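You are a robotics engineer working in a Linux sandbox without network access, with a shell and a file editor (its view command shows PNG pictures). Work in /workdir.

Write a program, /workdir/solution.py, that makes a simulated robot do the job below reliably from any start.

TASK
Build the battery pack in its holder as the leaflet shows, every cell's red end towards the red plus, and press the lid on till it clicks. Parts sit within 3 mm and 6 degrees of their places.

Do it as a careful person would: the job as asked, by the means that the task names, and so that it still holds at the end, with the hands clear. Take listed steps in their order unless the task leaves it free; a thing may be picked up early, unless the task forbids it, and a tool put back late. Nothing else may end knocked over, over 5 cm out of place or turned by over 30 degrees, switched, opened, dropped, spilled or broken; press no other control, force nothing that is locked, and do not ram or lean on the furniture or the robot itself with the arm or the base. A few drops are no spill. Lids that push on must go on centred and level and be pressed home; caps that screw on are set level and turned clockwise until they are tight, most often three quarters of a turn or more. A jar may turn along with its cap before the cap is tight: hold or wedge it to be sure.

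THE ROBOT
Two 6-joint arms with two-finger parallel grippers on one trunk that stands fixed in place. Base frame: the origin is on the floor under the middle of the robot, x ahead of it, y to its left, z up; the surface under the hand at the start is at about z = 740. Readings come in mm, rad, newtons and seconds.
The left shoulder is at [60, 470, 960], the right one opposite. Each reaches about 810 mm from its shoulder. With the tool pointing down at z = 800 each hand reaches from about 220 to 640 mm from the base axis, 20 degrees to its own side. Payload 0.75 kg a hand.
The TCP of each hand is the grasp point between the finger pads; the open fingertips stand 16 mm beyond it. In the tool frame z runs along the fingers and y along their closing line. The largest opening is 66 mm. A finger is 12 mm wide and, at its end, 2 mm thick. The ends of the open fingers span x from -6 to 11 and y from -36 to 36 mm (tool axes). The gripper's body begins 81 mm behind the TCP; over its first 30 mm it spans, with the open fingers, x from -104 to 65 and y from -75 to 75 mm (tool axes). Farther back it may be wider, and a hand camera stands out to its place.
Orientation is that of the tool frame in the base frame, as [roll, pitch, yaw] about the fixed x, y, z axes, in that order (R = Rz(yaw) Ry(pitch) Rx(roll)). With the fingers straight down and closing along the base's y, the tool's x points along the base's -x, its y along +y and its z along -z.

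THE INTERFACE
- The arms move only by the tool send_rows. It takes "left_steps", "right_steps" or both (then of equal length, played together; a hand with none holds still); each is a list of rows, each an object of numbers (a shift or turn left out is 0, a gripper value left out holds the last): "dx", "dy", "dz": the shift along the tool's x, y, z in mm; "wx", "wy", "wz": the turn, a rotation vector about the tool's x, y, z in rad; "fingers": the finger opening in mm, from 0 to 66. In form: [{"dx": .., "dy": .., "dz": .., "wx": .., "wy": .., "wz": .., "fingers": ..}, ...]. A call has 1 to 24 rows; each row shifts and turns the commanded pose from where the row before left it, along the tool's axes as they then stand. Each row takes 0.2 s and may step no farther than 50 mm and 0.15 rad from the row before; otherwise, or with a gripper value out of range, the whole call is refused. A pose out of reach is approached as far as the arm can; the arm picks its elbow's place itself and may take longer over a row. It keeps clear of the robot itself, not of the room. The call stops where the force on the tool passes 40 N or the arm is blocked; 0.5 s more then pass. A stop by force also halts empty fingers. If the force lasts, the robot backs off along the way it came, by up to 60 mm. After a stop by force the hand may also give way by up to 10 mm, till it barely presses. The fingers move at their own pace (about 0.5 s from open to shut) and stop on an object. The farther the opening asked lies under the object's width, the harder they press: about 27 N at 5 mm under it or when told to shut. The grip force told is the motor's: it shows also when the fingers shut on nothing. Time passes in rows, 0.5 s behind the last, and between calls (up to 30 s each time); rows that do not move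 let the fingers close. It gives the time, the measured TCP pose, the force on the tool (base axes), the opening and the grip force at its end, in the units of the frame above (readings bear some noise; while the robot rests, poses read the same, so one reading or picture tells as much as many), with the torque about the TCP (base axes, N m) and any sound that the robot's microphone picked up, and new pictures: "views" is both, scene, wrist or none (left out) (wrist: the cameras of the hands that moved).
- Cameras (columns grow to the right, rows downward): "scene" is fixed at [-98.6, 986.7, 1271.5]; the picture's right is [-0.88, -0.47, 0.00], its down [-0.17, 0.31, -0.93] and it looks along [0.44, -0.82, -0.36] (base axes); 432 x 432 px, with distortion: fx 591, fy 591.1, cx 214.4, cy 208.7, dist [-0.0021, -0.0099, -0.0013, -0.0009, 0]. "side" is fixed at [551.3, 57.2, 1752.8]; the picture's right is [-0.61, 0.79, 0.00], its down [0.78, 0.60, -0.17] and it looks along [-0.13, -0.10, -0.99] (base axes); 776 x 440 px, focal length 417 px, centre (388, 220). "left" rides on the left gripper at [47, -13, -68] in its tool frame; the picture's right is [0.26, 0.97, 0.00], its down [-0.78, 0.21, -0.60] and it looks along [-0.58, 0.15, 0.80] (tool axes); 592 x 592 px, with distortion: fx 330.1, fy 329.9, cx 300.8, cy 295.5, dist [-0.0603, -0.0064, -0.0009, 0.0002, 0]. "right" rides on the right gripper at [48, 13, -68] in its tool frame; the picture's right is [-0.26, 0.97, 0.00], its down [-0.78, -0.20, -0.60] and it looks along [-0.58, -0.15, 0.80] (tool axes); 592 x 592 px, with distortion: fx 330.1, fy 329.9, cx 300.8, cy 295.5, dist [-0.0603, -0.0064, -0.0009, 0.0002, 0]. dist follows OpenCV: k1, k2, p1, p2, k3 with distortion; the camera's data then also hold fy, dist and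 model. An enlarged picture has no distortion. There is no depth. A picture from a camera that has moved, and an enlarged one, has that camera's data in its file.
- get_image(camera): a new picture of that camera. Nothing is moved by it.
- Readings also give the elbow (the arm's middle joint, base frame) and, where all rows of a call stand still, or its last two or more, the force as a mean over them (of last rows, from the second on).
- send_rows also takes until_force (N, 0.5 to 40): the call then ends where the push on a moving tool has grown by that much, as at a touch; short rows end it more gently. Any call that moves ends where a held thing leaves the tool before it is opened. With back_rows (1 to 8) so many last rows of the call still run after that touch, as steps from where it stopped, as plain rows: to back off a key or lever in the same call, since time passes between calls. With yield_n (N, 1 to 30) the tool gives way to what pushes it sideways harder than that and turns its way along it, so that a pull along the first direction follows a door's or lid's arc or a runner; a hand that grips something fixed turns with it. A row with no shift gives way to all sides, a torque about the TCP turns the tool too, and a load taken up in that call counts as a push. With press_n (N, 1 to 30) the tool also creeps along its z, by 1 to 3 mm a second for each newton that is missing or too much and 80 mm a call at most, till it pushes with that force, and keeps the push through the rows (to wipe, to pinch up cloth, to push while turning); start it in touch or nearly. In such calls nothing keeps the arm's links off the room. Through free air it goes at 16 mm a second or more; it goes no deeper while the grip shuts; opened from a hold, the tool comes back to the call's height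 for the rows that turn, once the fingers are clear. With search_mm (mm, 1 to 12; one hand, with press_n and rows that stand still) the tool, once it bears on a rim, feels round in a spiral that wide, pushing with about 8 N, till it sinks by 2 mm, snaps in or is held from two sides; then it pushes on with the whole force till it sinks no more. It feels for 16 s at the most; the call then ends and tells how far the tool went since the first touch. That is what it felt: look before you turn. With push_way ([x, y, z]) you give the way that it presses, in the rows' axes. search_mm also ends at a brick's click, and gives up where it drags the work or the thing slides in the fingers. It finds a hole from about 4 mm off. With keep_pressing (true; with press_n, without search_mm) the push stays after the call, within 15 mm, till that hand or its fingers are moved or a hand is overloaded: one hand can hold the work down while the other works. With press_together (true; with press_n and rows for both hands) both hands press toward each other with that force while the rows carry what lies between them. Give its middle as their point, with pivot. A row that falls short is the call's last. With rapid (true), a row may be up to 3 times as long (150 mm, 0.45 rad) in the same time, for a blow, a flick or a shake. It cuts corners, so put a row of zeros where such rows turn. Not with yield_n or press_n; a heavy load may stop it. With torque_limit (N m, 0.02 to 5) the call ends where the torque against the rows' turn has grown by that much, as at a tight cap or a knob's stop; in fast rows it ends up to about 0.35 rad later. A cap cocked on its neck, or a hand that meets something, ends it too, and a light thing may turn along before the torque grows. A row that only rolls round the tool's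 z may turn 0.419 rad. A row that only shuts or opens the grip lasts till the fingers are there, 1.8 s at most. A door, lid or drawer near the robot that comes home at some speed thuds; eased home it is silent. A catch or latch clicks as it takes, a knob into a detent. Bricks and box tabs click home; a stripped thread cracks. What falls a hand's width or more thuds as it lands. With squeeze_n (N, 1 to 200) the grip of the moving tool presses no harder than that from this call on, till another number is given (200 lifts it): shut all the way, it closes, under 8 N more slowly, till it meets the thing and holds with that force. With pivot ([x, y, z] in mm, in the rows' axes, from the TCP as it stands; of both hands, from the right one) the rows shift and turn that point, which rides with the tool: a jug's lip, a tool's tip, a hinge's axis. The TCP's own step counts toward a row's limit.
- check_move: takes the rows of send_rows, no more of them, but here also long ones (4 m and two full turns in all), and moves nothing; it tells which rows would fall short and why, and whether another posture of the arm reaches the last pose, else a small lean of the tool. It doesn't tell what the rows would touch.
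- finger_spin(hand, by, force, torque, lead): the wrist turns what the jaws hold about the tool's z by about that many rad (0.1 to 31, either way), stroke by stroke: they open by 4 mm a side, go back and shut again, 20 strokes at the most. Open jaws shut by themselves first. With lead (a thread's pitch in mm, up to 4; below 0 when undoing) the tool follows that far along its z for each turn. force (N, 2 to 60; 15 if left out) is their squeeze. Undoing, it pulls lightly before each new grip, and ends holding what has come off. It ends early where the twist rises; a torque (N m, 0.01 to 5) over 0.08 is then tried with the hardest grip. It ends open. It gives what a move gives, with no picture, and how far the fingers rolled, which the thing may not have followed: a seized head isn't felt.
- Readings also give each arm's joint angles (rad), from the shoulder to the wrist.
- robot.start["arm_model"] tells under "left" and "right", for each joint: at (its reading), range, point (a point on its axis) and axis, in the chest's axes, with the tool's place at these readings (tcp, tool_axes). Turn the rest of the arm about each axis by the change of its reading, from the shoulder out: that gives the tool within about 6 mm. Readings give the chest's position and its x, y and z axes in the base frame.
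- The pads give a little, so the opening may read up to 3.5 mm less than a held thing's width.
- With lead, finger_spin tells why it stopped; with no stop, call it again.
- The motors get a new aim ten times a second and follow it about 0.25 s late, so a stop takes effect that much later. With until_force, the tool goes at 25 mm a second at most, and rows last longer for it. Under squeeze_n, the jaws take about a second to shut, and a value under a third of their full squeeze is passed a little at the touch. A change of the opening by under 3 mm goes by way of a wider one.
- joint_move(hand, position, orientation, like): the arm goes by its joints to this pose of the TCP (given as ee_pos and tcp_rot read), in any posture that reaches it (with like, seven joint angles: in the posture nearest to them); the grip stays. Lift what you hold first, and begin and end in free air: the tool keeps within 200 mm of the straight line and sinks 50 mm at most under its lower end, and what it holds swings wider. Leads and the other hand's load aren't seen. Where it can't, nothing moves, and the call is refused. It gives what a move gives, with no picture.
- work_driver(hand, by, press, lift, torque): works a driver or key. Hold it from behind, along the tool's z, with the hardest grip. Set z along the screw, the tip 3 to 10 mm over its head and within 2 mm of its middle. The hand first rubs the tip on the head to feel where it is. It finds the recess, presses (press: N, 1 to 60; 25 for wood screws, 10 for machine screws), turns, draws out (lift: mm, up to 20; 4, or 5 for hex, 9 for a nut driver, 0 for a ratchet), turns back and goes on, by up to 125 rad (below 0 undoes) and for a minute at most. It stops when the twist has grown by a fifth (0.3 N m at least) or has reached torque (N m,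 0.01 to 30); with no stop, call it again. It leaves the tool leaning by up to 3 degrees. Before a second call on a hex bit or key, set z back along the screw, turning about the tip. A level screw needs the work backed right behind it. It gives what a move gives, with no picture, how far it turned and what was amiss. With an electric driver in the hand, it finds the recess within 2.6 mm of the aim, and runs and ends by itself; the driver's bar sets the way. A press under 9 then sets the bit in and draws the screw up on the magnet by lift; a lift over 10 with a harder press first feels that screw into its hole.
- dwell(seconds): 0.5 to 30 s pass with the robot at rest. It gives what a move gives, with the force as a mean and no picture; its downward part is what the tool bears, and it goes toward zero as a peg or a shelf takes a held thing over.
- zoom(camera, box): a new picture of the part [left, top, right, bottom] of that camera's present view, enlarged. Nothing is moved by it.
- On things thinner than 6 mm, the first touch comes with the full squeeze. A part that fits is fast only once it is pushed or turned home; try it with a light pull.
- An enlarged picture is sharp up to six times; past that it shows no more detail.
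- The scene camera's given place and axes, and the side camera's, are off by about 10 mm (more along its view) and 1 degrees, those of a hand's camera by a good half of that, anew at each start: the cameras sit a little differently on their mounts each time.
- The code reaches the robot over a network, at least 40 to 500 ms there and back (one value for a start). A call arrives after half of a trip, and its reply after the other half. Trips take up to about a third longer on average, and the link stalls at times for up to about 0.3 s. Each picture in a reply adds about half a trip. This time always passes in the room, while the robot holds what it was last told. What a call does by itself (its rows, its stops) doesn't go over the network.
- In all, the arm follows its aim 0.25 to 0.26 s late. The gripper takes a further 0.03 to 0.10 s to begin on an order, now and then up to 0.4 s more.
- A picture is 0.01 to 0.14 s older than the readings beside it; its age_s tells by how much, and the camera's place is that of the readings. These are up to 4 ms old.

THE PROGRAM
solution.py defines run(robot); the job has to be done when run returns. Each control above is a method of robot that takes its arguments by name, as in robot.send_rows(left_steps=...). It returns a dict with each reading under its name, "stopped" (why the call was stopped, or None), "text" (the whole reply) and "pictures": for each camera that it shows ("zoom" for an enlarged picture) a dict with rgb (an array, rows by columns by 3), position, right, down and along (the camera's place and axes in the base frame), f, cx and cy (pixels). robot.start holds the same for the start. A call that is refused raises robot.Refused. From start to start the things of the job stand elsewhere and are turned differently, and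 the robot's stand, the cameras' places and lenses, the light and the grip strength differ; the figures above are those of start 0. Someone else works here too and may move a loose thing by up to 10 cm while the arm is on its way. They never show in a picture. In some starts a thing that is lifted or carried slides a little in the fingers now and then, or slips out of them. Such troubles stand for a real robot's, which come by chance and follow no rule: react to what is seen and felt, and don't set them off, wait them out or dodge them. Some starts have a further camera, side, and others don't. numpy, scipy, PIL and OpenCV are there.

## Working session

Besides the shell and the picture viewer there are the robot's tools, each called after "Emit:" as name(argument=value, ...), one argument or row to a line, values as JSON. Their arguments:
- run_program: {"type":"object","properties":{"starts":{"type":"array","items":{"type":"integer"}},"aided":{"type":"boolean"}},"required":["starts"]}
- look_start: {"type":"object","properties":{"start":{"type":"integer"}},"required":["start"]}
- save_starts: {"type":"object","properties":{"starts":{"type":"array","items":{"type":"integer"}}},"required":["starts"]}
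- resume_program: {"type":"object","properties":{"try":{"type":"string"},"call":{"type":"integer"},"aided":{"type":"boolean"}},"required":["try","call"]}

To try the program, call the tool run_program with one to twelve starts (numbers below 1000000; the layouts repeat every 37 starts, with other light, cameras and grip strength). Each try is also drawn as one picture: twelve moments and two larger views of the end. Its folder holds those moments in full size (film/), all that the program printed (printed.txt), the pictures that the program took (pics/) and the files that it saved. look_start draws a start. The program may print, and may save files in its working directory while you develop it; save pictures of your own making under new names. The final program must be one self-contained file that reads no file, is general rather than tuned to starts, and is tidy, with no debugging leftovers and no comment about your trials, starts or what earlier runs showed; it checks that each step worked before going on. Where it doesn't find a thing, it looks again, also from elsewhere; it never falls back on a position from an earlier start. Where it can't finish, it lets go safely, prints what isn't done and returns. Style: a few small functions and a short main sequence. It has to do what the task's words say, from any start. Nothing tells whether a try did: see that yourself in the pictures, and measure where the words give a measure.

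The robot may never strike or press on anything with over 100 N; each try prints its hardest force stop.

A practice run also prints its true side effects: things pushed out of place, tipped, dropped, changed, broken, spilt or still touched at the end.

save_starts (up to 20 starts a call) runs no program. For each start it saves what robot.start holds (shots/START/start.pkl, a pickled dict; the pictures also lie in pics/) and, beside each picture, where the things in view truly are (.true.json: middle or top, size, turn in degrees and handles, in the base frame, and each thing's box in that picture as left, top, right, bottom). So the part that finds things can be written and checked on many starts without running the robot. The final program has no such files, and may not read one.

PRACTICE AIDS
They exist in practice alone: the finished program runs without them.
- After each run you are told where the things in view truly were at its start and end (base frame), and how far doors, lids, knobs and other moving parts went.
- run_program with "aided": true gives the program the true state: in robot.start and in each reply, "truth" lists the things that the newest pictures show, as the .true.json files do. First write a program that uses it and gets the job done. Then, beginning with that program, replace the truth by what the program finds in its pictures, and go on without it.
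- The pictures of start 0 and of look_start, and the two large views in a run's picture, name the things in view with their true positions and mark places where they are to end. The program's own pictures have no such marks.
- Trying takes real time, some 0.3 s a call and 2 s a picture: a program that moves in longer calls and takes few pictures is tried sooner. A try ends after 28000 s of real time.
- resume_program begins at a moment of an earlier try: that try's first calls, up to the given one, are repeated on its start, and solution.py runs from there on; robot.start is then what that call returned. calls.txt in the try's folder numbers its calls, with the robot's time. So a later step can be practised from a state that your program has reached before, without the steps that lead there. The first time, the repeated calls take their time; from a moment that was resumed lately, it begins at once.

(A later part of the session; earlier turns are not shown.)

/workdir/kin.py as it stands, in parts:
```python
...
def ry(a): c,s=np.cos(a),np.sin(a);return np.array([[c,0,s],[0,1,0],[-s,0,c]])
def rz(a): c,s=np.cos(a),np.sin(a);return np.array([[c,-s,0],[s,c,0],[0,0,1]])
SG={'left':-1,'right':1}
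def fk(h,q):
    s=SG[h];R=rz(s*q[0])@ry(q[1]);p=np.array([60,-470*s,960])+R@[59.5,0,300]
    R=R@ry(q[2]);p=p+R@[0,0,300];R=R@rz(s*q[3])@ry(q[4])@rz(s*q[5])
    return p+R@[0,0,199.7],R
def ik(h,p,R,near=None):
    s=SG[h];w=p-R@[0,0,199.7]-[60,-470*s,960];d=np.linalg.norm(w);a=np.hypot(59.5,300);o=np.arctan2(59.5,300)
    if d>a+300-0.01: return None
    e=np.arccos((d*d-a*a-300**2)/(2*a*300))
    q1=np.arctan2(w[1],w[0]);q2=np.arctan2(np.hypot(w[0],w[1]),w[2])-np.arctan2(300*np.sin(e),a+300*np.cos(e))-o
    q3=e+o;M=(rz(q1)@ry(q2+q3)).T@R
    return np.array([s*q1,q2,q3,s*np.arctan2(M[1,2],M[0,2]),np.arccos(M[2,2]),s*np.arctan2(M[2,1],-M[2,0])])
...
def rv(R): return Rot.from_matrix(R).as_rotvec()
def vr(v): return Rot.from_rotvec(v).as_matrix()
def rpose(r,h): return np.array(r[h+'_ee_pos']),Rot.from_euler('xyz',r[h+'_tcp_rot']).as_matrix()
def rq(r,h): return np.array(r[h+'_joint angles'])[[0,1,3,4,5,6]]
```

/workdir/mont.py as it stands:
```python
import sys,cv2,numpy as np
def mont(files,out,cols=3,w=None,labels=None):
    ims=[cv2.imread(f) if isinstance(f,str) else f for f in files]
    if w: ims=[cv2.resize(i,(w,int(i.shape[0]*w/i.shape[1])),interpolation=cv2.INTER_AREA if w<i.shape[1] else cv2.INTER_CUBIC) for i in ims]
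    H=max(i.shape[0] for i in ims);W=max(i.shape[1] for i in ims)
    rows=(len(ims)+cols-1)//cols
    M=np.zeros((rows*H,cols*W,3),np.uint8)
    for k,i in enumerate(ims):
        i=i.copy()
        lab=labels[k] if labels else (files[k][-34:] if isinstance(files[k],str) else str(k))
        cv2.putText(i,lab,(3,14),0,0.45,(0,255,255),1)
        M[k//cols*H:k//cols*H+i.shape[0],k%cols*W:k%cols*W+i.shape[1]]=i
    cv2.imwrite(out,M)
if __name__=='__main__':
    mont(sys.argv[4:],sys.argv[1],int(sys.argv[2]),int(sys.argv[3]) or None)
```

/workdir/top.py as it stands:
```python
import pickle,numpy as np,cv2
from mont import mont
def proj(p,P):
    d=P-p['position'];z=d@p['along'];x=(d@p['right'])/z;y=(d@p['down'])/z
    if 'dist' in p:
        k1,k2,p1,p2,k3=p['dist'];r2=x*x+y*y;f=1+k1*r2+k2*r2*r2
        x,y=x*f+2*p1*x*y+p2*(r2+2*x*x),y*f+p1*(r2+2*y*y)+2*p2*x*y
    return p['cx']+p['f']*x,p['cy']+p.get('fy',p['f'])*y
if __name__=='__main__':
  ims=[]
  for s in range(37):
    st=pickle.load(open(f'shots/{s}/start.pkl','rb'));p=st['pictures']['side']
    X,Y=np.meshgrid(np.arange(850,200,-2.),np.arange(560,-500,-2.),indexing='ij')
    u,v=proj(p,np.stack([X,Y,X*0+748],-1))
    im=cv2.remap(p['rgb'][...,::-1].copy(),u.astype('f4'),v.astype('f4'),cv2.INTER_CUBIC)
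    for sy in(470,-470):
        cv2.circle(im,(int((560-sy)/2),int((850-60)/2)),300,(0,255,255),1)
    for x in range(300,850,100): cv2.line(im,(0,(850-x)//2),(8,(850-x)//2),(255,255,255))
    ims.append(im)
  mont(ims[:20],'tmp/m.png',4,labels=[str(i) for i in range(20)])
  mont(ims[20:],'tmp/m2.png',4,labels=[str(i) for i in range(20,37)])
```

Emit:
run_program(
  starts=[10,19,21],
  aided=true,
)

```text
start 10: the program ran to its end; ended at 114 s after 57 calls; force stops 0; side effects: none; picture: runs/008_start10/film.png
truly, at the start (base frame, mm): grey pack shell middle [304.0, 13.0, 746.0], turned -98.0 degrees; nickel contact plate middle [397.0, 302.0, 755.0], turned -96.0 degrees; nickel contact plate middle [393.0, 262.0, 755.0], turned -96.0 degrees; nickel contact plate middle [388.0, 222.0, 755.0], turned -96.0 degrees; nickel contact plate middle [384.0, 183.0, 755.0], turned -96.0 degrees; green guard board middle [445.0, 236.0, 755.0], turned -96.0 degrees; blue pack connector middle [509.0, 307.0, 749.0], turned -103.0 degrees; white thermal cutout middle [300.0, 163.0, 748.0], turned 25.0 degrees; lithium cell middle [353.0, -204.0, 755.0], turned -95.0 degrees; lithium cell middle [345.0, -288.0, 755.0], turned 85.0 degrees; lithium cell middle [390.0, -208.0, 755.0], turned -95.0 degrees; lithium cell middle [383.0, -291.0, 755.0], turned -95.0 degrees; lithium cell middle [428.0, -211.0, 755.0], turned 85.0 degrees; lithium cell middle [420.0, -295.0, 755.0], turned -95.0 degrees; lithium cell middle [466.0, -215.0, 755.0], turned 85.0 degrees; lithium cell middle [458.0, -298.0, 755.0], turned -95.0 degrees
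truly, at the end (base frame, mm): grey pack shell middle [304.0, 13.0, 746.0], turned -98.0 degrees; nickel contact plate middle [397.0, 302.0, 755.0], turned -96.0 degrees; nickel contact plate middle [393.0, 262.0, 755.0], turned -96.0 degrees; nickel contact plate middle [388.0, 222.0, 755.0], turned -96.0 degrees; nickel contact plate middle [384.0, 183.0, 755.0], turned -96.0 degrees; green guard board middle [445.0, 236.0, 755.0], turned -96.0 degrees; blue pack connector middle [509.0, 307.0, 749.0], turned -103.0 degrees; white thermal cutout middle [300.0, 163.0, 748.0], turned 25.0 degrees; lithium cell middle [353.0, -204.0, 755.0], turned -95.0 degrees; lithium cell middle [345.0, -288.0, 755.0], turned 85.0 degrees; lithium cell middle [390.0, -208.0, 755.0], turned -95.0 degrees; lithium cell middle [383.0, -291.0, 755.0], turned -95.0 degrees; lithium cell middle [428.0, -211.0, 755.0], turned 85.0 degrees; lithium cell middle [420.0, -295.0, 755.0], turned -95.0 degrees; lithium cell middle [466.0, -215.0, 755.0], turned 85.0 degrees; lithium cell middle [458.0, -298.0, 755.0], turned -95.0 degrees
292. -358. -130.  355.  108.] F [-3.4, -18.0, 0.2] None
right err [  3.  38.   9. -13.  -1.   1.] dq [ -75. -113.  -18.  137.  -11.  363.] F [2.4, 10.0, -3.8] None
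right err [-4. 29.  7. -6.  0.  1.] dq [ 166. -172.  292. -260. -188.  219.] F [2.7, 18.1, -1.7] None
right err [  4.  -2. -17. -18.   6.  10.] dq [-447.   50.  131.  839. -329.  778.] F [-1.8, -2.1, 2.9] None
right err [-1. 42. -6. -9.  4.  6.] dq [ 199.  -57. -157. -426.  273.   23.] F [1.9, 0.4, -7.1] None
right err [  6.  11.  -8. -16.  -1.   6.] dq [ -29.   29.  190.   76. -280.   97.] F [1.5, 6.2, 2.8] None
right err [-1. -8. 15. -7. -9.  4.] dq [  41.  457. -928. -125.  811.    8.] F [-9.0, -24.5, -2.6] None
right err [  7.  42. -16. -14.  14.   8.] dq [ -20. -450.  706.   28. -508.   80.] F [6.1, 18.2, -0.9] None
right err [ -2.  39. -16.  -4.  11.  -2.] dq [  12. -131.  320.  -31. -314.  180.] F [6.3, 14.2, -3.3] None
right err [ 1. -6. 13. -8. -5.  2.] dq [  86.  428. -810. -136.  763.  103.] F [-6.4, -22.1, -3.0] None
right err [  8.  43. -16. -13.   9.   6.] dq [-144. -332.  476.  228. -370. 1127.] F [6.8, 17.1, -1.2] None
right err [ 1. -1. -2. -9.  1. -6.] dq [-146.  529. -760.  158.  494.  109.] F [-16.0, -22.8, -2.3] None
right err [-5. 42. -7. -4. 12. -3.] dq [  64.  -71.   51.  -22. -105.    3.] F [11.8, 19.3, -0.7] None
right err [-5. 35.  6. -7. -2.  3.] dq [ 219. -200.  533. -432. -351.   44.] F [7.3, 20.4, -2.6] None
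right err [ -4.  43. -15. -10.  11.  -1.] dq [ 145.  -87.  157. -151.  -53.   34.] F [3.4, 19.2, -4.4] None
right err [  2.   8. -19.  -9.  10.  -6.] dq [ -28.  215. -542.  130.  464.   32.] F [-4.7, -17.2, -1.2] None
right err [  1.   3. -12.  -9.  19.  -2.] dq [-197.  104. -252.  280.    3.  187.] F [-10.8, -23.2, -2.9] None
right err [-2. 37.  6. -7. -3.  3.] dq [  99. -122.  394. -252. -273.   88.] F [8.1, 25.4, -1.3] None
right err [ 6. 33. -5. -6. -5. -7.] dq [-609. -538.  891. 1020. -550.  220.] F [12.1, 9.7, -3.2] None
right err [ -4.  -6.  13.   8.  -5. -14.] dq [ 174.  134. -128. -153.  -72.  247.] F [-7.9, -9.4, 1.4] None
right err [ -2.   9. -20.  -5.  11.   3.] dq [ 146.  530. -995. -409.  773.  475.] F [-14.3, -22.7, -1.8] None
right err [  6.  45. -23.  -5.   8.   1.] dq [-22. -44. 135. -18. -17.  78.] F [13.8, 21.0, -1.9] None
right err [  6.  39.  -3. -13.  -2.   3.] dq [ -75. -240.  292.  179. -156.   36.] F [13.1, 17.9, -1.3] None
right err [  5.  24. -10.   4.   4.   7.] dq [ -208.  -625.   683.  -301.   -53. -1927.] F [10.2, 9.2, 0.7] None

start 19: the program ran to its end; ended at 137 s after 58 calls; force stops 0; side effects: none; picture: runs/008_start19/film.png
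truly, at the start (base frame, mm): grey pack shell middle [301.0, 2.0, 746.0], turned -95.0 degrees; nickel contact plate middle [486.0, 292.0, 755.0], turned -90.0 degrees; nickel contact plate middle [487.0, 252.0, 755.0], turned -90.0 degrees; nickel contact plate middle [487.0, 212.0, 755.0], turned -90.0 degrees; nickel contact plate middle [487.0, 172.0, 755.0], turned -90.0 degrees; green guard board middle [542.0, 233.0, 755.0], turned -90.0 degrees; blue pack connector middle [360.0, 188.0, 749.0], turned -66.0 degrees; white thermal cutout middle [306.0, 262.0, 748.0], turned -17.0 degrees; lithium cell middle [280.0, -231.0, 755.0], turned -85.0 degrees; lithium cell middle [288.0, -315.0, 755.0], turned 95.0 degrees; lithium cell middle [318.0, -227.0, 755.0], turned -85.0 degrees; lithium cell middle [326.0, -311.0, 755.0], turned -85.0 degrees; lithium cell middle [356.0, -224.0, 755.0], turned 95.0 degrees; lithium cell middle [364.0, -307.0, 755.0], turned -85.0 degrees; lithium cell middle [394.0, -220.0, 755.0], turned 95.0 degrees; lithium cell middle [402.0, -304.0, 755.0], turned -85.0 degrees
truly, at the end (base frame, mm): grey pack shell middle [301.0, 2.0, 746.0], turned -95.0 degrees; nickel contact plate middle [486.0, 292.0, 755.0], turned -90.0 degrees; nickel contact plate middle [487.0, 252.0, 755.0], turned -90.0 degrees; nickel contact plate middle [487.0, 212.0, 755.0], turned -90.0 degrees; nickel contact plate middle [487.0, 172.0, 755.0], turned -90.0 degrees; green guard board middle [542.0, 233.0, 755.0], turned -90.0 degrees; blue pack connector middle [360.0, 188.0, 749.0], turned -66.0 degrees; white thermal cutout middle [306.0, 262.0, 748.0], turned -17.0 degrees; lithium cell middle [280.0, -231.0, 755.0], turned -85.0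 degrees; lithium cell middle [288.0, -315.0, 755.0], turned 95.0 degrees; lithium cell middle [318.0, -227.0, 755.0], turned -85.0 degrees; lithium cell middle [326.0, -311.0, 755.0], turned -85.0 degrees; lithium cell middle [356.0, -224.0, 755.0], turned 95.0 degrees; lithium cell middle [364.0, -307.0, 755.0], turned -85.0 degrees; lithium cell middle [394.0, -220.0, 755.0], turned 95.0 degrees; lithium cell middle [402.0, -304.0, 755.0], turned -85.0 degrees
.] dq [ -19.  422. -600.   43.  480.    2.] F [-8.3, -19.8, -1.0] None
right err [ -6.  42.  -3. -11.  -2.   4.] dq [ 120. -136.  261. -172. -135.  116.] F [5.3, 19.4, -2.6] None
right err [  3.  36.  10. -13.   2.  -1.] dq [ -77. -115.  -19.  138.   -9.  356.] F [0.5, 1.5, -5.6] None
right err [ -2.  31.   5. -13.  -1.   5.] dq [ 170. -165.  277. -263. -176.  227.] F [2.8, 16.3, -1.8] None
right err [  5.  -6.  -2. -15.  -4.   0.] dq [-459.   55.  125.  854. -329.  744.] F [1.4, 1.8, 5.8] None
right err [ -1.  23.   1. -16. -10.  10.] dq [ 174.  -29.   34. -358.  -10.  135.] F [5.2, 10.3, -1.3] None
right err [-5. -3.  7. -7. -2. -2.] dq [  43.  420. -851. -126.  771.   18.] F [-9.0, -22.7, -3.5] None
right err [  3.  35. -10. -12.   5.   4.] dq [ -21. -418.  636.   28. -470.   74.] F [6.9, 16.7, -0.5] None
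right err [-5. 31. -8. -7.  6. -4.] dq [  12. -127.  310.  -32. -308.  180.] F [5.4, 13.3, -1.6] None
right err [-1.  4. -0. -7. -1. -3.] dq [  88.  408. -764. -135.  738.  115.] F [-5.5, -20.1, -3.7] None
right err [  1.  23. -51.  -7.  27.   7.] dq [-419.  290. -483.  644.  340.  949.] F [3.5, 3.6, 4.6] None
right err [-1. 34. -4. -9.  6.  2.] dq [ 271. -606.  923. -415. -690.  163.] F [8.9, 16.2, 0.2] None
right err [ -2.   7. -12. -10.   4.  -2.] dq [-151.  495. -799.  248.  478.    0.] F [-16.2, -22.0, -4.4] None
right err [ -4.  13. -24.  -8.  10.  -2.] dq [  3.  -1. 120. -92. -27.  98.] F [4.9, 6.6, 4.3] None
right err [ -5.  57. -39.  -6.  28.   3.] dq [  66.  -66.   41.  -20. -100.    6.] F [7.6, 11.5, -1.7] None
right err [ -2.  34.  -1. -13.   1.   3.] dq [ 223. -171.  476. -436. -322.   66.] F [5.9, 17.8, -2.3] None
right err [  1.  -4.   8. -12.  -3.  -1.] dq [ -81.  189. -552.  263.  370.  245.] F [-10.1, -23.6, -3.9] None
right err [-5. 33. -2. -6.  5.  0.] dq [ 101.  -88.  328. -256. -238.   99.] F [4.5, 10.8, -4.1] None
right err [-2. 25. -4. -3.  1. -7.] dq [-626. -514.  836. 1032. -509.  180.] F [11.6, 7.5, -2.9] None
right err [ -0.  -8.   4. -14.   3.   7.] dq [ 180.  131. -120. -149.  -82.  247.] F [-7.1, -9.4, 2.2] None
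right err [-1.  2. -7. -8.  4.  3.] dq [ 151.  496. -922. -422.  728.  488.] F [-12.4, -19.0, -1.3] None
right err [-1. 36. -7. -9.  2. -2.] dq [-22. -34. 115. -19.  -7.  80.] F [9.3, 13.1, -3.1] None
right err [  2.  31.  -1. -11.   0.   2.] dq [ -77. -227.  262.  182. -136.   31.] F [12.9, 16.0, -0.6] None
right err [ 7. 19. -3. -3. -1. 11.] dq [ -199.  -586.   614.  -303.   -27. -1909.] F [10.0, 9.6, 1.3] None

start 21: the program ran to its end; ended at 137 s after 57 calls; force stops 0; side effects: none; picture: runs/008_start21/film.png
truly, at the start (base frame, mm): grey pack shell middle [322.0, 24.0, 746.0], turned -91.0 degrees; nickel contact plate middle [323.0, 349.0, 755.0], turned -89.0 degrees; nickel contact plate middle [324.0, 309.0, 755.0], turned -89.0 degrees; nickel contact plate middle [325.0, 269.0, 755.0], turned -89.0 degrees; nickel contact plate middle [326.0, 229.0, 755.0], turned -89.0 degrees; green guard board middle [379.0, 291.0, 755.0], turned -89.0 degrees; blue pack connector middle [427.0, 322.0, 749.0], turned -6.0 degrees; white thermal cutout middle [282.0, 179.0, 748.0], turned 147.0 degrees; lithium cell middle [390.0, -170.0, 755.0], turned -97.0 degrees; lithium cell middle [380.0, -253.0, 755.0], turned 83.0 degrees; lithium cell middle [428.0, -174.0, 755.0], turned -97.0 degrees; lithium cell middle [418.0, -258.0, 755.0], turned -97.0 degrees; lithium cell middle [466.0, -179.0, 755.0], turned 83.0 degrees; lithium cell middle [456.0, -262.0, 755.0], turned -97.0 degrees; lithium cell middle [503.0, -183.0, 755.0], turned 83.0 degrees; lithium cell middle [493.0, -267.0, 755.0], turned -97.0 degrees
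truly, at the end (base frame, mm): grey pack shell middle [322.0, 24.0, 746.0], turned -91.0 degrees; nickel contact plate middle [323.0, 349.0, 755.0], turned -89.0 degrees; nickel contact plate middle [324.0, 309.0, 755.0], turned -89.0 degrees; nickel contact plate middle [325.0, 269.0, 755.0], turned -89.0 degrees; nickel contact plate middle [326.0, 229.0, 755.0], turned -89.0 degrees; green guard board middle [379.0, 291.0, 755.0], turned -89.0 degrees; blue pack connector middle [427.0, 322.0, 749.0], turned -6.0 degrees; white thermal cutout middle [282.0, 179.0, 748.0], turned 147.0 degrees; lithium cell middle [390.0, -170.0, 755.0], turned -97.0 degrees; lithium cell middle [380.0, -253.0, 755.0], turned 83.0 degrees; lithium cell middle [428.0, -174.0, 755.0], turned -97.0 degrees; lithium cell middle [418.0, -258.0, 755.0], turned -97.0 degrees; lithium cell middle [466.0, -179.0, 755.0], turned 83.0 degrees; lithium cell middle [456.0, -262.0, 755.0], turned -97.0 degrees; lithium cell middle [503.0, -183.0, 755.0], turned 83.0 degrees; lithium cell middle [493.0, -267.0, 755.0], turned -97.0 degrees
 0.   6.] dq [ 100.  298. -381. -140.  366.  104.] F [-4.2, -19.8, -1.3] None
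right err [ 2. 35. -2. -9.  7. -4.] dq [ -73. -105.  -24.  139.   -5.  370.] F [-0.4, 0.7, -4.9] None
right err [ -6.  -7. -12.   3.  11.  -9.] dq [  55.   70.   86. -179.  -85.  157.] F [1.3, 3.5, 4.9] None
right err [ 2. 23.  9. -5.  3.  6.] dq [ 103. -262.  248.  -75. -135.   53.] F [3.3, 17.8, 0.1] None
right err [  4.  22.   5. -10.  -1.   2.] dq [-240.    5.  -48.  411.  -31.  817.] F [-2.4, -4.3, -5.8] None
right err [ 3. -7. -9. -8.  0.  6.] dq [-191.   56.  153.  412. -263.    6.] F [1.8, 2.8, 4.8] None
right err [ -1. -10.   7.  -3.  -5.   3.] dq [  61.  241. -714. -314.  763.   64.] F [-12.3, -20.0, -4.5] None
right err [-0. 29. -8. -5.  8.  2.] dq [ 101. -275.  758.  -20. -778.   27.] F [8.4, 14.8, -3.4] None
right err [-1. 13.  4. -4. -1.  5.] dq [  22.   15. -232.  -99.  303.   87.] F [-2.8, -7.7, -5.7] None
right err [  1.  29. -10. -12.   7.  12.] dq [   8. -140.  339.  -23. -324.  171.] F [6.5, 14.7, -2.0] None
right err [ 2. -7.  8. -8. -2.  2.] dq [  90.  467. -895. -153.  803.  100.] F [-7.9, -24.9, -3.7] None
right err [ 4. 32. -8. -9.  5.  2.] dq [-224. -248.  514.  415. -433.  744.] F [11.3, 16.9, -1.9] None
right err [ 1. 31. -5. -6.  1.  4.] dq [ 168.  -88.   59. -325.  -38.  314.] F [7.6, 17.6, -0.1] None
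right err [ 3. 31.  0. -6.  1.  1.] dq [-87. -22. -34. 145.  72.  87.] F [0.5, -0.4, -6.7] None
right err [-1. -3.  0. -6. -1. -1.] dq [ 135.  258. -188. -295.   41.  140.] F [-6.1, -18.3, -0.8] None
right err [ -4.  38. -12.  -2.   6.  -2.] dq [ 139. -102.  186. -150.  -74.   29.] F [4.7, 20.0, -2.4] None
right err [  4.   5. -12. -14.   7.  -5.] dq [ -24.  260. -630.  118.  511.   25.] F [-5.2, -26.3, -4.2] None
right err [  2.  43. -17.  -7.  12.  -6.] dq [ -96.  -30.  163.   38. -277.  283.] F [8.3, 26.9, -1.1] None
right err [-2. 38. -8. -4.  3. -3.] dq [ 191. -227.  272. -112.   21.  159.] F [3.8, 20.6, -1.4] None
right err [ 4. 24. -7.  1.  2. -0.] dq [-781. -332.  678. 1110. -603.  129.] F [11.8, 9.3, -2.4] None
right err [ -4.  -8.   8.   8.   1. -12.] dq [ 167.  132. -133. -152.  -61.  239.] F [-7.9, -11.1, 1.1] None
right err [ -3.   4. -16.   2.   5.  -5.] dq [ 123.  546. -991. -412.  828.  539.] F [-14.3, -20.7, -1.7] None
right err [  2.  42. -24.  -9.  16.  -1.] dq [ -74. -276.  373.  177. -201.   44.] F [11.1, 13.7, -1.8] None
right err [ -0.  21. -11.   8.   5.   6.] dq [ -195.  -708.   830.  -298.  -119. -1933.] F [9.2, 8.7, 2.2] None
```

```bash
cd /workdir; ls runs
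```

```text
002_start1
004_start1
005_start1
006_start30
007_start0
008_start10
008_start19
008_start21
```

```bash
cd /workdir; cat > cal1.py <<'E'
from kin import *
import sys
from scipy.optimize import least_squares
np.set_printoptions(precision=2,suppress=True,linewidth=170)
def K(p): return np.array([[p['f'],0,p['cx']],[0,p.get('fy',p['f']),p['cy']],[0,0,1]])
def undist(p,uv):
    return cv2.undistortPointsIter(np.array(uv,float).reshape(-1,1,2),K(p),p.get('dist',np.zeros(5)),None,None,(3,30,1e-9)).reshape(-1,2)
def campose(p): return p['position'],Rot.from_matrix(np.array([p['right'],p['down'],p['along']]).T).as_matrix()
def pluses(p):
    im=p['rgb'].astype('f4');red=(im[...,0]-0.5*(im[...,1]+im[...,2]))
    m=((red>0.28*im[...,0])&(red>20)&(im[...,1]-im[...,2]<0.25*red+5)).astype('u1')
    n,lab,st,c=cv2.connectedComponentsWithStats(m);out=[]
    for i in range(1,n):
        x,y,w,h,a=st[i]
        if a<15 or a>900 or min(x,y)<4 or max(x+w,y+h)>588: continue
        sl=np.s_[y-3:y+h+3,x-3:x+w+3];r=red[sl];mk=cv2.dilate((lab[sl]==i).astype('u1'),np.ones((5,5)))>0
        bg=np.median(r[~mk])
        if bg>15 or im[sl][~mk].mean()>150: continue
        wgt=np.clip(r-bg,0,None)*mk;Y,X=np.mgrid[sl]
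        out.append([(X*wgt).sum()/wgt.sum(),(Y*wgt).sum()/wgt.sum()])
    return np.array(out)
if __name__=='__main__':
  data=[]
  for s,S,yaw in((10,[304,13,740],-98),(19,[301,2,740],-95),(21,[322,24,740],-91)):
    st,L=pickle.load(open(f'runs/008_start{s}/log.pkl','rb'))
    G=np.array([[u,v,2] for v in(-34,-13,8) for u in(-44,24,92)],float)
    W=G@rz(np.radians(yaw)).T+S
    for l in L:
        h=l['h']
        if h not in l['r']['pictures']: continue
        p=l['r']['pictures'][h];uv=pluses(p)
        if len(uv)<9: print('few',len(uv));continue
        x=undist(p,uv);c,R=campose(p);d=np.c_[x,np.ones(len(x))]@R.T;P=c+d*((742-c[2])/d[:,2])[:,None]
        Q=(P-S)@rz(np.radians(yaw));k=(abs(Q[:,0])<140)&(abs(Q[:,1])<75)
        if k.sum()!=9: print('n',k.sum());continue
        x=x[k];Q=Q[k];o=np.argsort(Q[:,0]).reshape(3,3);o=np.array([r[np.argsort(Q[r,1])] for r in o]).T.ravel()
        data.append(dict(s=s,h=h,x=x[o],uv=uv[k][o],Q=Q[o],l={**l,'r':{k:v for k,v in l['r'].items() if k!='pictures'}},p={k:v for k,v in p.items() if k!='rgb'},S=S,yaw=yaw))
  pickle.dump(data,open('cal1.pkl','wb'));print(len(data))
  print(np.mean([d['Q'] for d in data],0))
  for pitch in (19,19.5,20,20.5,21,21.5,22):
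    G=np.array([[u,v,0] for v in(-pitch,0,pitch) for u in(-68,0,68)],float);E=[]
    for d in data:
        ok,r,t=cv2.solvePnP(G,d['x'],np.eye(3),None);E.append((cv2.projectPoints(G,r,t,np.eye(3),None)[0][:,0]-d['x'])*330)
    print(pitch,np.sqrt(np.mean(np.square(E))),np.median(np.abs(E)))
E
python3 cal1.py | uniq -c
```

```text
      3 few 8
      2 n 7
      1 n 8
      7 few 6
      1 few 7
      1 n 8
      1 n 7
      1 n 8
      1 few 6
      1 few 8
      4 few 6
      1 few 7
      1 few 8
      3 n 8
      3 few 8
      6 few 6
      1 few 8
      1 n 7
      1 117
      1 [[-39.87 -40.05   2.  ]
      1  [ 29.82 -39.59   2.  ]
      1  [100.64 -39.11   2.  ]
      1  [-40.01 -17.83   2.  ]
      1  [ 29.49 -17.22   2.  ]
      1  [100.13 -16.55   2.  ]
      1  [-40.16   4.31   2.  ]
      1  [ 29.19   5.09   2.  ]
      1  [ 99.62   5.92   2.  ]]
      1 19 2.038121092468955 1.2709752486898185
      1 19.5 1.660361687534077 1.0367340024373748
      1 20 1.291303382909985 0.8103425424093138
      1 20.5 0.9328976364023679 0.5889583232654991
      1 21 0.5876971467428482 0.3712845985851845
      1 21.5 0.26588361487989814 0.15802690519812262
      1 22 0.14598107432313898 0.06349317005811303
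```

```bash
cd /workdir; cat > cal2.py <<'E'
from cal1 import *
from mont import mont
data=pickle.load(open('cal1.pkl','rb'))
for pitch in (21.75,21.8,21.85,21.9,21.95):
    G=np.array([[u,v,0] for v in(-pitch,0,pitch) for u in(-68,0,68)],float);E=[]
    for d in data:
        ok,r,t=cv2.solvePnP(G,d['x'],np.eye(3),None);E.append((cv2.projectPoints(G,r,t,np.eye(3),None)[0][:,0]-d['x'])*330)
    print(pitch,np.sqrt(np.mean(np.square(E))),np.median(np.abs(E)))
print(np.mean(E,0).T)
# close pictures of start 30
from top import proj
import json
def load(n):
    p=json.load(open(n+'.json'));p={k:np.array(v) if isinstance(v,list) else v for k,v in p.items()};p['rgb']=cv2.imread(n+'.png')[...,::-1].copy();return p
for n in('002_left','003_zoom','004_zoom','005_zoom'):
    p=load('runs/006_start30/pics/'+n);print({k:v for k,v in p.items() if k!='rgb'})
E
python3 cal2.py
```

```text
21.75 0.13958969287384893 0.06460214548726972
21.8 0.125364457037096 0.048312813065857496
21.85 0.11849770626748504 0.037518176903007794
21.9 0.12014273833588951 0.03808921698064696
21.95 0.12987080191352524 0.05000500708229577
[[ 0.01 -0.   -0.06 -0.    0.02  0.   -0.01  0.01  0.03]
 [ 0.01  0.    0.01  0.02  0.01  0.01 -0.01 -0.02 -0.01]]
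{'position': array([292.2,  63. , 979.2]), 'right': array([-0.25,  0.97,  0.03]), 'down': array([0.86, 0.21, 0.46]), 'along': array([ 0.44,  0.14, -0.89]), 'f': 330.1, 'cx': 300.8, 'cy': 295.5, 'fy': 329.9, 'dist': array([-0.06, -0.01, -0.  ,  0.  ,  0.  ]), 'model': 'radial', 'age_s': 0.109}
{'position': array([292.3,  63.1, 978.3]), 'right': array([-0.25,  0.97,  0.03]), 'down': array([0.86, 0.21, 0.46]), 'along': array([ 0.44,  0.14, -0.89]), 'f': 1043.6, 'cx': 608.1, 'cy': 800.0, 'age_s': 0.105}
{'position': array([292.3,  63.2, 978.1]), 'right': array([-0.25,  0.97,  0.03]), 'down': array([0.86, 0.21, 0.46]), 'along': array([ 0.44,  0.14, -0.89]), 'f': 1143.0, 'cx': 250.9, 'cy': 733.9, 'age_s': 0.092}
{'position': array([292.3,  63.2, 977.9]), 'right': array([-0.25,  0.97,  0.03]), 'down': array([0.86, 0.21, 0.46]), 'along': array([ 0.44,  0.14, -0.89]), 'f': 1180.5, 'cx': -108.7, 'cy': 656.7, 'age_s': 0.111}
```

```bash
cd /workdir; cat > cal3.py <<'E'
from cal1 import *
data=pickle.load(open('cal1.pkl','rb'))
G=np.array([[u,v,0] for v in(-22,0,22) for u in(-68.4,0,68.4)],float)
D={}
for d in data:
    ok,r,t=cv2.solvePnP(G,d['x'],np.eye(3),None);R=vr(r.ravel()).T;c=-R@t.ravel()
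    res=np.abs(cv2.projectPoints(G,r,t,np.eye(3),None)[0][:,0]-d['x']).max()*330
    if res>0.2: continue
    h=d['h'];p,Q=rpose(d['l']['r'],h);cp,cR=campose(d['p'])
    d.update(c=c,R=R,tc=Q.T@(cp-p),Rc=Q.T@cR,cp=cp,cR=cR);D.setdefault((d['s'],h),[]).append(d)
def torque(h,q):
    a2=q[1];a3=q[1]+q[2];p,R=fk(h,q);s=SG[h]
    R3=rz(s*q[0])@ry(a3);R4=R3@rz(s*q[3]);g=np.array([0,0,-1.])
    sh=np.array([60,-470*s,960]);el=sh+rz(s*q[0])@ry(a2)@[59.5,0,300];w=el+R3@[0,0,300]
    ms=[(0.8,sh+0.7*(el-sh)),(0.8,el+0.55*(w-el)),(0.12,w+R@[0,0,46]),(0.6,w+R@[-12,0,105])]
    ax=[(sh,[0,0,s],0),(sh,R3[:,1],0),(el,R3[:,1],1),(w,s*R3[:,2],2),(w,R4[:,1],2),(w,s*R[:,2],3)]
    return np.array([sum(np.cross((x-o)/1000,m*9.81*g)@a for m,x in ms[k:]) for o,a,k in ax])
for key,L in D.items():
    h=key[1];tc=np.mean([d['tc'] for d in L],0);Rc=Rot.from_matrix([d['Rc'] for d in L]).mean().as_matrix()
    for d in L:
        R=d['cR']@Rc.T;d['q']=ik(h,d['cp']-R@tc,R);d['tau']=torque(h,d['q']);d['e']=d['l']['q']-d['q'];d['dir']=np.sign(d['l']['q']-d['l']['q0'])
    if __name__!='__main__': continue
    print(key,len(L),tc,np.std([d['tc'] for d in L],0),'q-qread',np.std([d['q']-rq(d['l']['r'],h) for d in L],0)*1000)
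    def res(x,use,full=False):
        out=[];S=np.array(L[0]['S'])+x[:3];RS=vr(x[3:6]/1000)@rz(np.radians(L[0]['yaw']))
        for d in L:
            q=d['q']+x[12:18]/1000+use[0]*x[18:24]*d['tau']/1000+use[1]*x[24:30]*d['dir']/1000+use[2]*x[30:36]*d['e']+use[3]*x[36:42]*np.sin(d['q'])/1000+use[3]*x[42:48]*np.cos(d['q'])/1000
            p,R=fk(h,q);c=p+R@(tc+x[6:9]);C=R@vr(x[9:12]/1000)@Rc
            cc=S+RS@(d['c']+[32,-18,2]);CC=RS@d['R']
            w=rv(C@CC.T);out.append(np.r_[c+np.cross(w,S-cc)-cc,w*200])
        out=np.array(out)
        return out if full else np.r_[out.ravel(),x[:3]/3,x[3:5]/.3,x[5]/10,x[6:9]/20,x[9:30]/200,x[30:36]/2,x[36:]/200]
    for use in([0,0,0,0],[1,0,0,0],[1,1,0,0],[1,0,1,0],[1,0,0,1],[1,1,1,1]):
        f=least_squares(res,np.zeros(48),args=(use,));x=f.x
        print(use,res(x,use,1).std(0))
        if use==[1,1,0,0] or use==[1,1,1,1]: print('   S',x[:6],'cam',x[6:12],'off',x[12:18],'\n   tau',x[18:24],'dir',x[24:30],'e',x[30:36],x[36:] if use[3] else '')
E
python3 cal3.py
```

```text
(10, 'left') 15 [ 47.35 -12.59 -67.17] [0.55 0.77 0.27] q-qread [0.76 1.27 1.8  2.06 1.72 2.06]
[0, 0, 0, 0] [0.18 0.19 0.4  0.37 0.5  0.13]
[1, 0, 0, 0] [0.19 0.22 0.37 0.37 0.51 0.11]
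[1, 1, 0, 0] [0.17 0.21 0.37 0.36 0.52 0.1 ]
   S [-1.39  5.48 -0.28 -0.03  0.02 -7.73] cam [-5.16  1.28 -0.7   8.86  6.4  -5.96] off [ 31.5   11.23  -7.62 -63.85  10.33   6.37] 
   tau [ 0.   -0.31  0.09  2.79  1.06 29.18] dir [-0.23 -0.21 -0.34  0.28 -0.21 -0.31] e [0. 0. 0. 0. 0. 0.] 
[1, 0, 1, 0] [0.21 0.22 0.36 0.35 0.49 0.12]
[1, 0, 0, 1] [0.14 0.19 0.27 0.35 0.5  0.18]
[1, 1, 1, 1] [0.21 0.2  0.19 0.3  0.44 0.15]
   S [-0.71  4.01 -0.82 -0.02  0.01 -7.19] cam [-5.22  1.09 -5.24  8.7   5.98 -5.99] off [ 32.72  36.55 -33.46 -58.79  -1.52   7.44] 
   tau [ -0.    -0.19   8.73  15.01 -15.59  21.63] dir [ 1.47  1.16  0.04  1.17 -0.36 -1.7 ] e [-0.23 -0.06 -0.06 -0.27  0.01 -0.14] [-11.83 -19.65  -7.08   7.42   2.35  -0.22  17.44  -5.49   4.07  -3.26   3.5    1.86]
(10, 'right') 16 [ 47.72  12.87 -68.59] [0.9  0.88 0.31] q-qread [0.79 1.13 2.69 1.22 1.61 1.61]
[0, 0, 0, 0] [0.28 0.28 0.31 0.27 0.52 0.13]
[1, 0, 0, 0] [0.23 0.3  0.28 0.36 0.53 0.11]
[1, 1, 0, 0] [0.23 0.29 0.24 0.37 0.52 0.1 ]
   S [ 8.14 11.22  2.31 -0.02  0.06 13.29] cam [ 2.5  -3.26  5.26 -0.42 11.13 -9.97] off [  0.28  -7.55  -9.57  33.66 -46.6  -28.76] 
   tau [  0.     0.08   6.22  -1.88 -11.95  12.75] dir [-0.19  0.22 -0.1  -0.07 -0.16  0.32] e [0. 0. 0. 0. 0. 0.] 
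[1, 0, 1, 0] [0.22 0.28 0.24 0.37 0.52 0.14]
[1, 0, 0, 1] [0.25 0.23 0.24 0.36 0.5  0.28]
[1, 1, 1, 1] [0.27 0.24 0.23 0.37 0.48 0.27]
   S [ 7.15  8.9   3.18 -0.03  0.06 14.31] cam [  2.64  -3.3    8.72  -0.94  12.58 -10.66] off [-20.62 -48.94  23.14  40.23 -39.66 -29.8 ] 
   tau [  0.    -5.89   5.26 -27.67 -19.53  33.97] dir [-0.47  1.43  0.47 -0.31  0.13  1.37] e [ 0.08 -0.06 -0.06  0.06 -0.01  0.15] [ 25.45  59.34 -20.44 -15.63  -7.89  -0.16  -4.2   45.76   5.53  -7.15  12.87   1.14]
(19, 'left') 22 [ 47.49 -12.26 -67.16] [0.54 0.71 0.2 ] q-qread [0.74 1.49 2.59 1.08 1.46 1.06]
[0, 0, 0, 0] [0.5  0.82 0.8  0.34 0.43 0.19]
[1, 0, 0, 0] [0.52 0.8  0.78 0.39 0.41 0.2 ]
[1, 1, 0, 0] [0.53 0.79 0.76 0.39 0.37 0.22]
   S [-4.17  9.36 -1.76 -0.18  0.29 -3.32] cam [ 0.92  0.84  0.45 -8.42 -0.77 11.22] off [ 17.59  14.51  21.63 -63.46  35.75 -16.36] 
   tau [ 0.   -0.43 -5.64  4.07  2.04 23.71] dir [ 0.22 -0.42 -0.04  0.84 -0.08 -0.38] e [0. 0. 0. 0. 0. 0.] 
[1, 0, 1, 0] [0.52 0.81 0.76 0.39 0.38 0.21]
[1, 0, 0, 1] [0.54 0.68 0.73 0.45 0.41 0.37]
[1, 1, 1, 1] [0.51 0.66 0.56 0.45 0.39 0.34]
   S [-3.04  7.08 -1.47 -0.12  0.19 -3.27] cam [ 1.07  0.46 -8.38 -8.4  -2.15 10.03] off [-32.24 103.14 -23.99 -43.9   44.46 -13.59] 
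   tau [  0.     1.19  -1.78  19.14   8.14 -45.46] dir [-0.45  2.93 -1.17  0.41 -0.71 -2.98] e [ 0.32 -0.26 -0.14  0.19 -0.2   0.08] [ 33.06 -75.34  26.61  17.54 -23.57  -1.59  48.9  -54.18  23.83 -24.34 -11.31   1.5 ]
(19, 'right') 17 [ 48.1   12.61 -68.55] [0.7  1.04 0.31] q-qread [1.28 3.72 6.92 1.54 3.75 2.8 ]
[0, 0, 0, 0] [0.18 0.26 0.33 0.22 0.45 0.12]
[1, 0, 0, 0] [0.2  0.27 0.27 0.25 0.44 0.15]
[1, 1, 0, 0] [0.19 0.25 0.26 0.26 0.43 0.16]
   S [ 4.69  7.61  2.83 -0.02  0.05  4.24] cam [-0.19 -0.74 -3.27 -0.03  2.58 16.67] off [-1.   -7.8  -0.88 -5.39 -6.66 13.32] 
   tau [-0.    0.3   2.91  0.08 -3.08 12.8 ] dir [ 0.23  0.23 -0.    0.22  0.23 -0.35] e [0. 0. 0. 0. 0. 0.] 
[1, 0, 1, 0] [0.2  0.27 0.24 0.25 0.42 0.15]
[1, 0, 0, 1] [0.15 0.18 0.23 0.23 0.42 0.25]
[1, 1, 1, 1] [0.14 0.19 0.21 0.24 0.41 0.26]
   S [ 4.11  6.39  3.37 -0.02  0.05  4.5 ] cam [ 0.02 -0.78 -2.1  -0.31  3.32 16.94] off [-11.41 -19.52  24.77  -0.73  -4.88  13.19] 
   tau [  0.    -1.51  -0.58 -20.   -11.82  28.08] dir [-0.2   1.32  0.28 -0.23  0.7   0.06] e [ 0.03 -0.07 -0.05 -0.02 -0.06  0.22] [ 13.1   10.24 -10.55 -11.05  -4.98  -0.68  -2.44  13.91   7.54  -4.48  12.34   0.15]
(21, 'left') 25 [ 47.6  -12.7  -67.26] [0.67 0.71 0.28] q-qread [0.88 1.7  3.32 1.19 1.86 1.96]
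[0, 0, 0, 0] [0.28 0.37 0.39 0.29 0.49 0.15]
[1, 0, 0, 0] [0.31 0.36 0.37 0.31 0.47 0.13]
[1, 1, 0, 0] [0.3  0.35 0.36 0.31 0.46 0.13]
   S [  2.41   5.3    0.96   0.07  -0.12 -27.33] cam [ 7.98 -1.41 -5.78  4.03 -2.98 -8.29] off [ 22.65   6.02 -18.66  -2.58 -20.13   4.9 ] 
   tau [ 0.   -0.24  1.07  2.56 -0.5  14.44] dir [0.08 0.3  0.1  0.21 0.1  0.28] e [0. 0. 0. 0. 0. 0.] 
[1, 0, 1, 0] [0.3  0.34 0.36 0.32 0.46 0.12]
[1, 0, 0, 1] [0.27 0.33 0.29 0.3  0.46 0.17]
[1, 1, 1, 1] [0.25 0.29 0.28 0.3  0.45 0.14]
   S [  2.73   4.86   1.34   0.04  -0.08 -27.57] cam [ 7.91 -1.47 -7.31  4.06 -3.12 -7.66] off [ 38.58 -11.67 -24.62 -11.31 -32.32   4.61] 
   tau [ -0.    -1.72   6.72  10.77 -11.8    8.48] dir [ 0.46 -0.63 -0.81 -0.07 -0.19 -0.17] e [-0.09  0.04  0.11  0.08  0.04  0.18] [-18.24  17.43 -14.87   5.86   7.69   0.    -2.33  27.4    1.32   9.58  10.11  -0.01]
(21, 'right') 13 [ 47.64  12.06 -68.77] [0.65 0.87 0.18] q-qread [0.71 2.08 4.33 0.92 2.39 1.49]
[0, 0, 0, 0] [0.32 0.37 0.69 0.16 0.51 0.13]
[1, 0, 0, 0] [0.26 0.4  0.66 0.25 0.54 0.13]
[1, 1, 0, 0] [0.28 0.39 0.65 0.27 0.5  0.13]
   S [3.47 5.28 3.45 0.01 0.12 3.6 ] cam [ -6.99   3.76   6.58  -0.67  -8.22 -14.7 ] off [ 29.26  -3.9  -37.67 -72.24 -36.08  11.6 ] 
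   tau [  0.     0.11  15.43   0.88 -19.18   7.52] dir [-0.31  0.43  0.08 -0.56 -0.52 11.61] e [0. 0. 0. 0. 0. 0.] 
[1, 0, 1, 0] [0.26 0.37 0.62 0.28 0.5  0.18]
[1, 0, 0, 1] [0.32 0.31 0.51 0.25 0.49 0.17]
[1, 1, 1, 1] [0.28 0.3  0.45 0.21 0.44 0.17]
   S [ 3.29  4.91  3.33 -0.01  0.06  3.72] cam [ -6.94   3.7    4.93  -0.28  -6.91 -13.81] off [ 16.65 -39.19   0.1  -66.09 -38.58  12.19] 
   tau [ -0.     0.77   8.36  -4.93 -22.02 -35.01] dir [-0.48  1.48  1.44 -0.56  0.47 12.25] e [ 0.05 -0.05 -0.22  0.1  -0.14  0.22] [ 10.16   3.79 -16.27  -4.02  -7.32   0.    10.26  34.66  14.74  -9.46  12.22   2.83]
```

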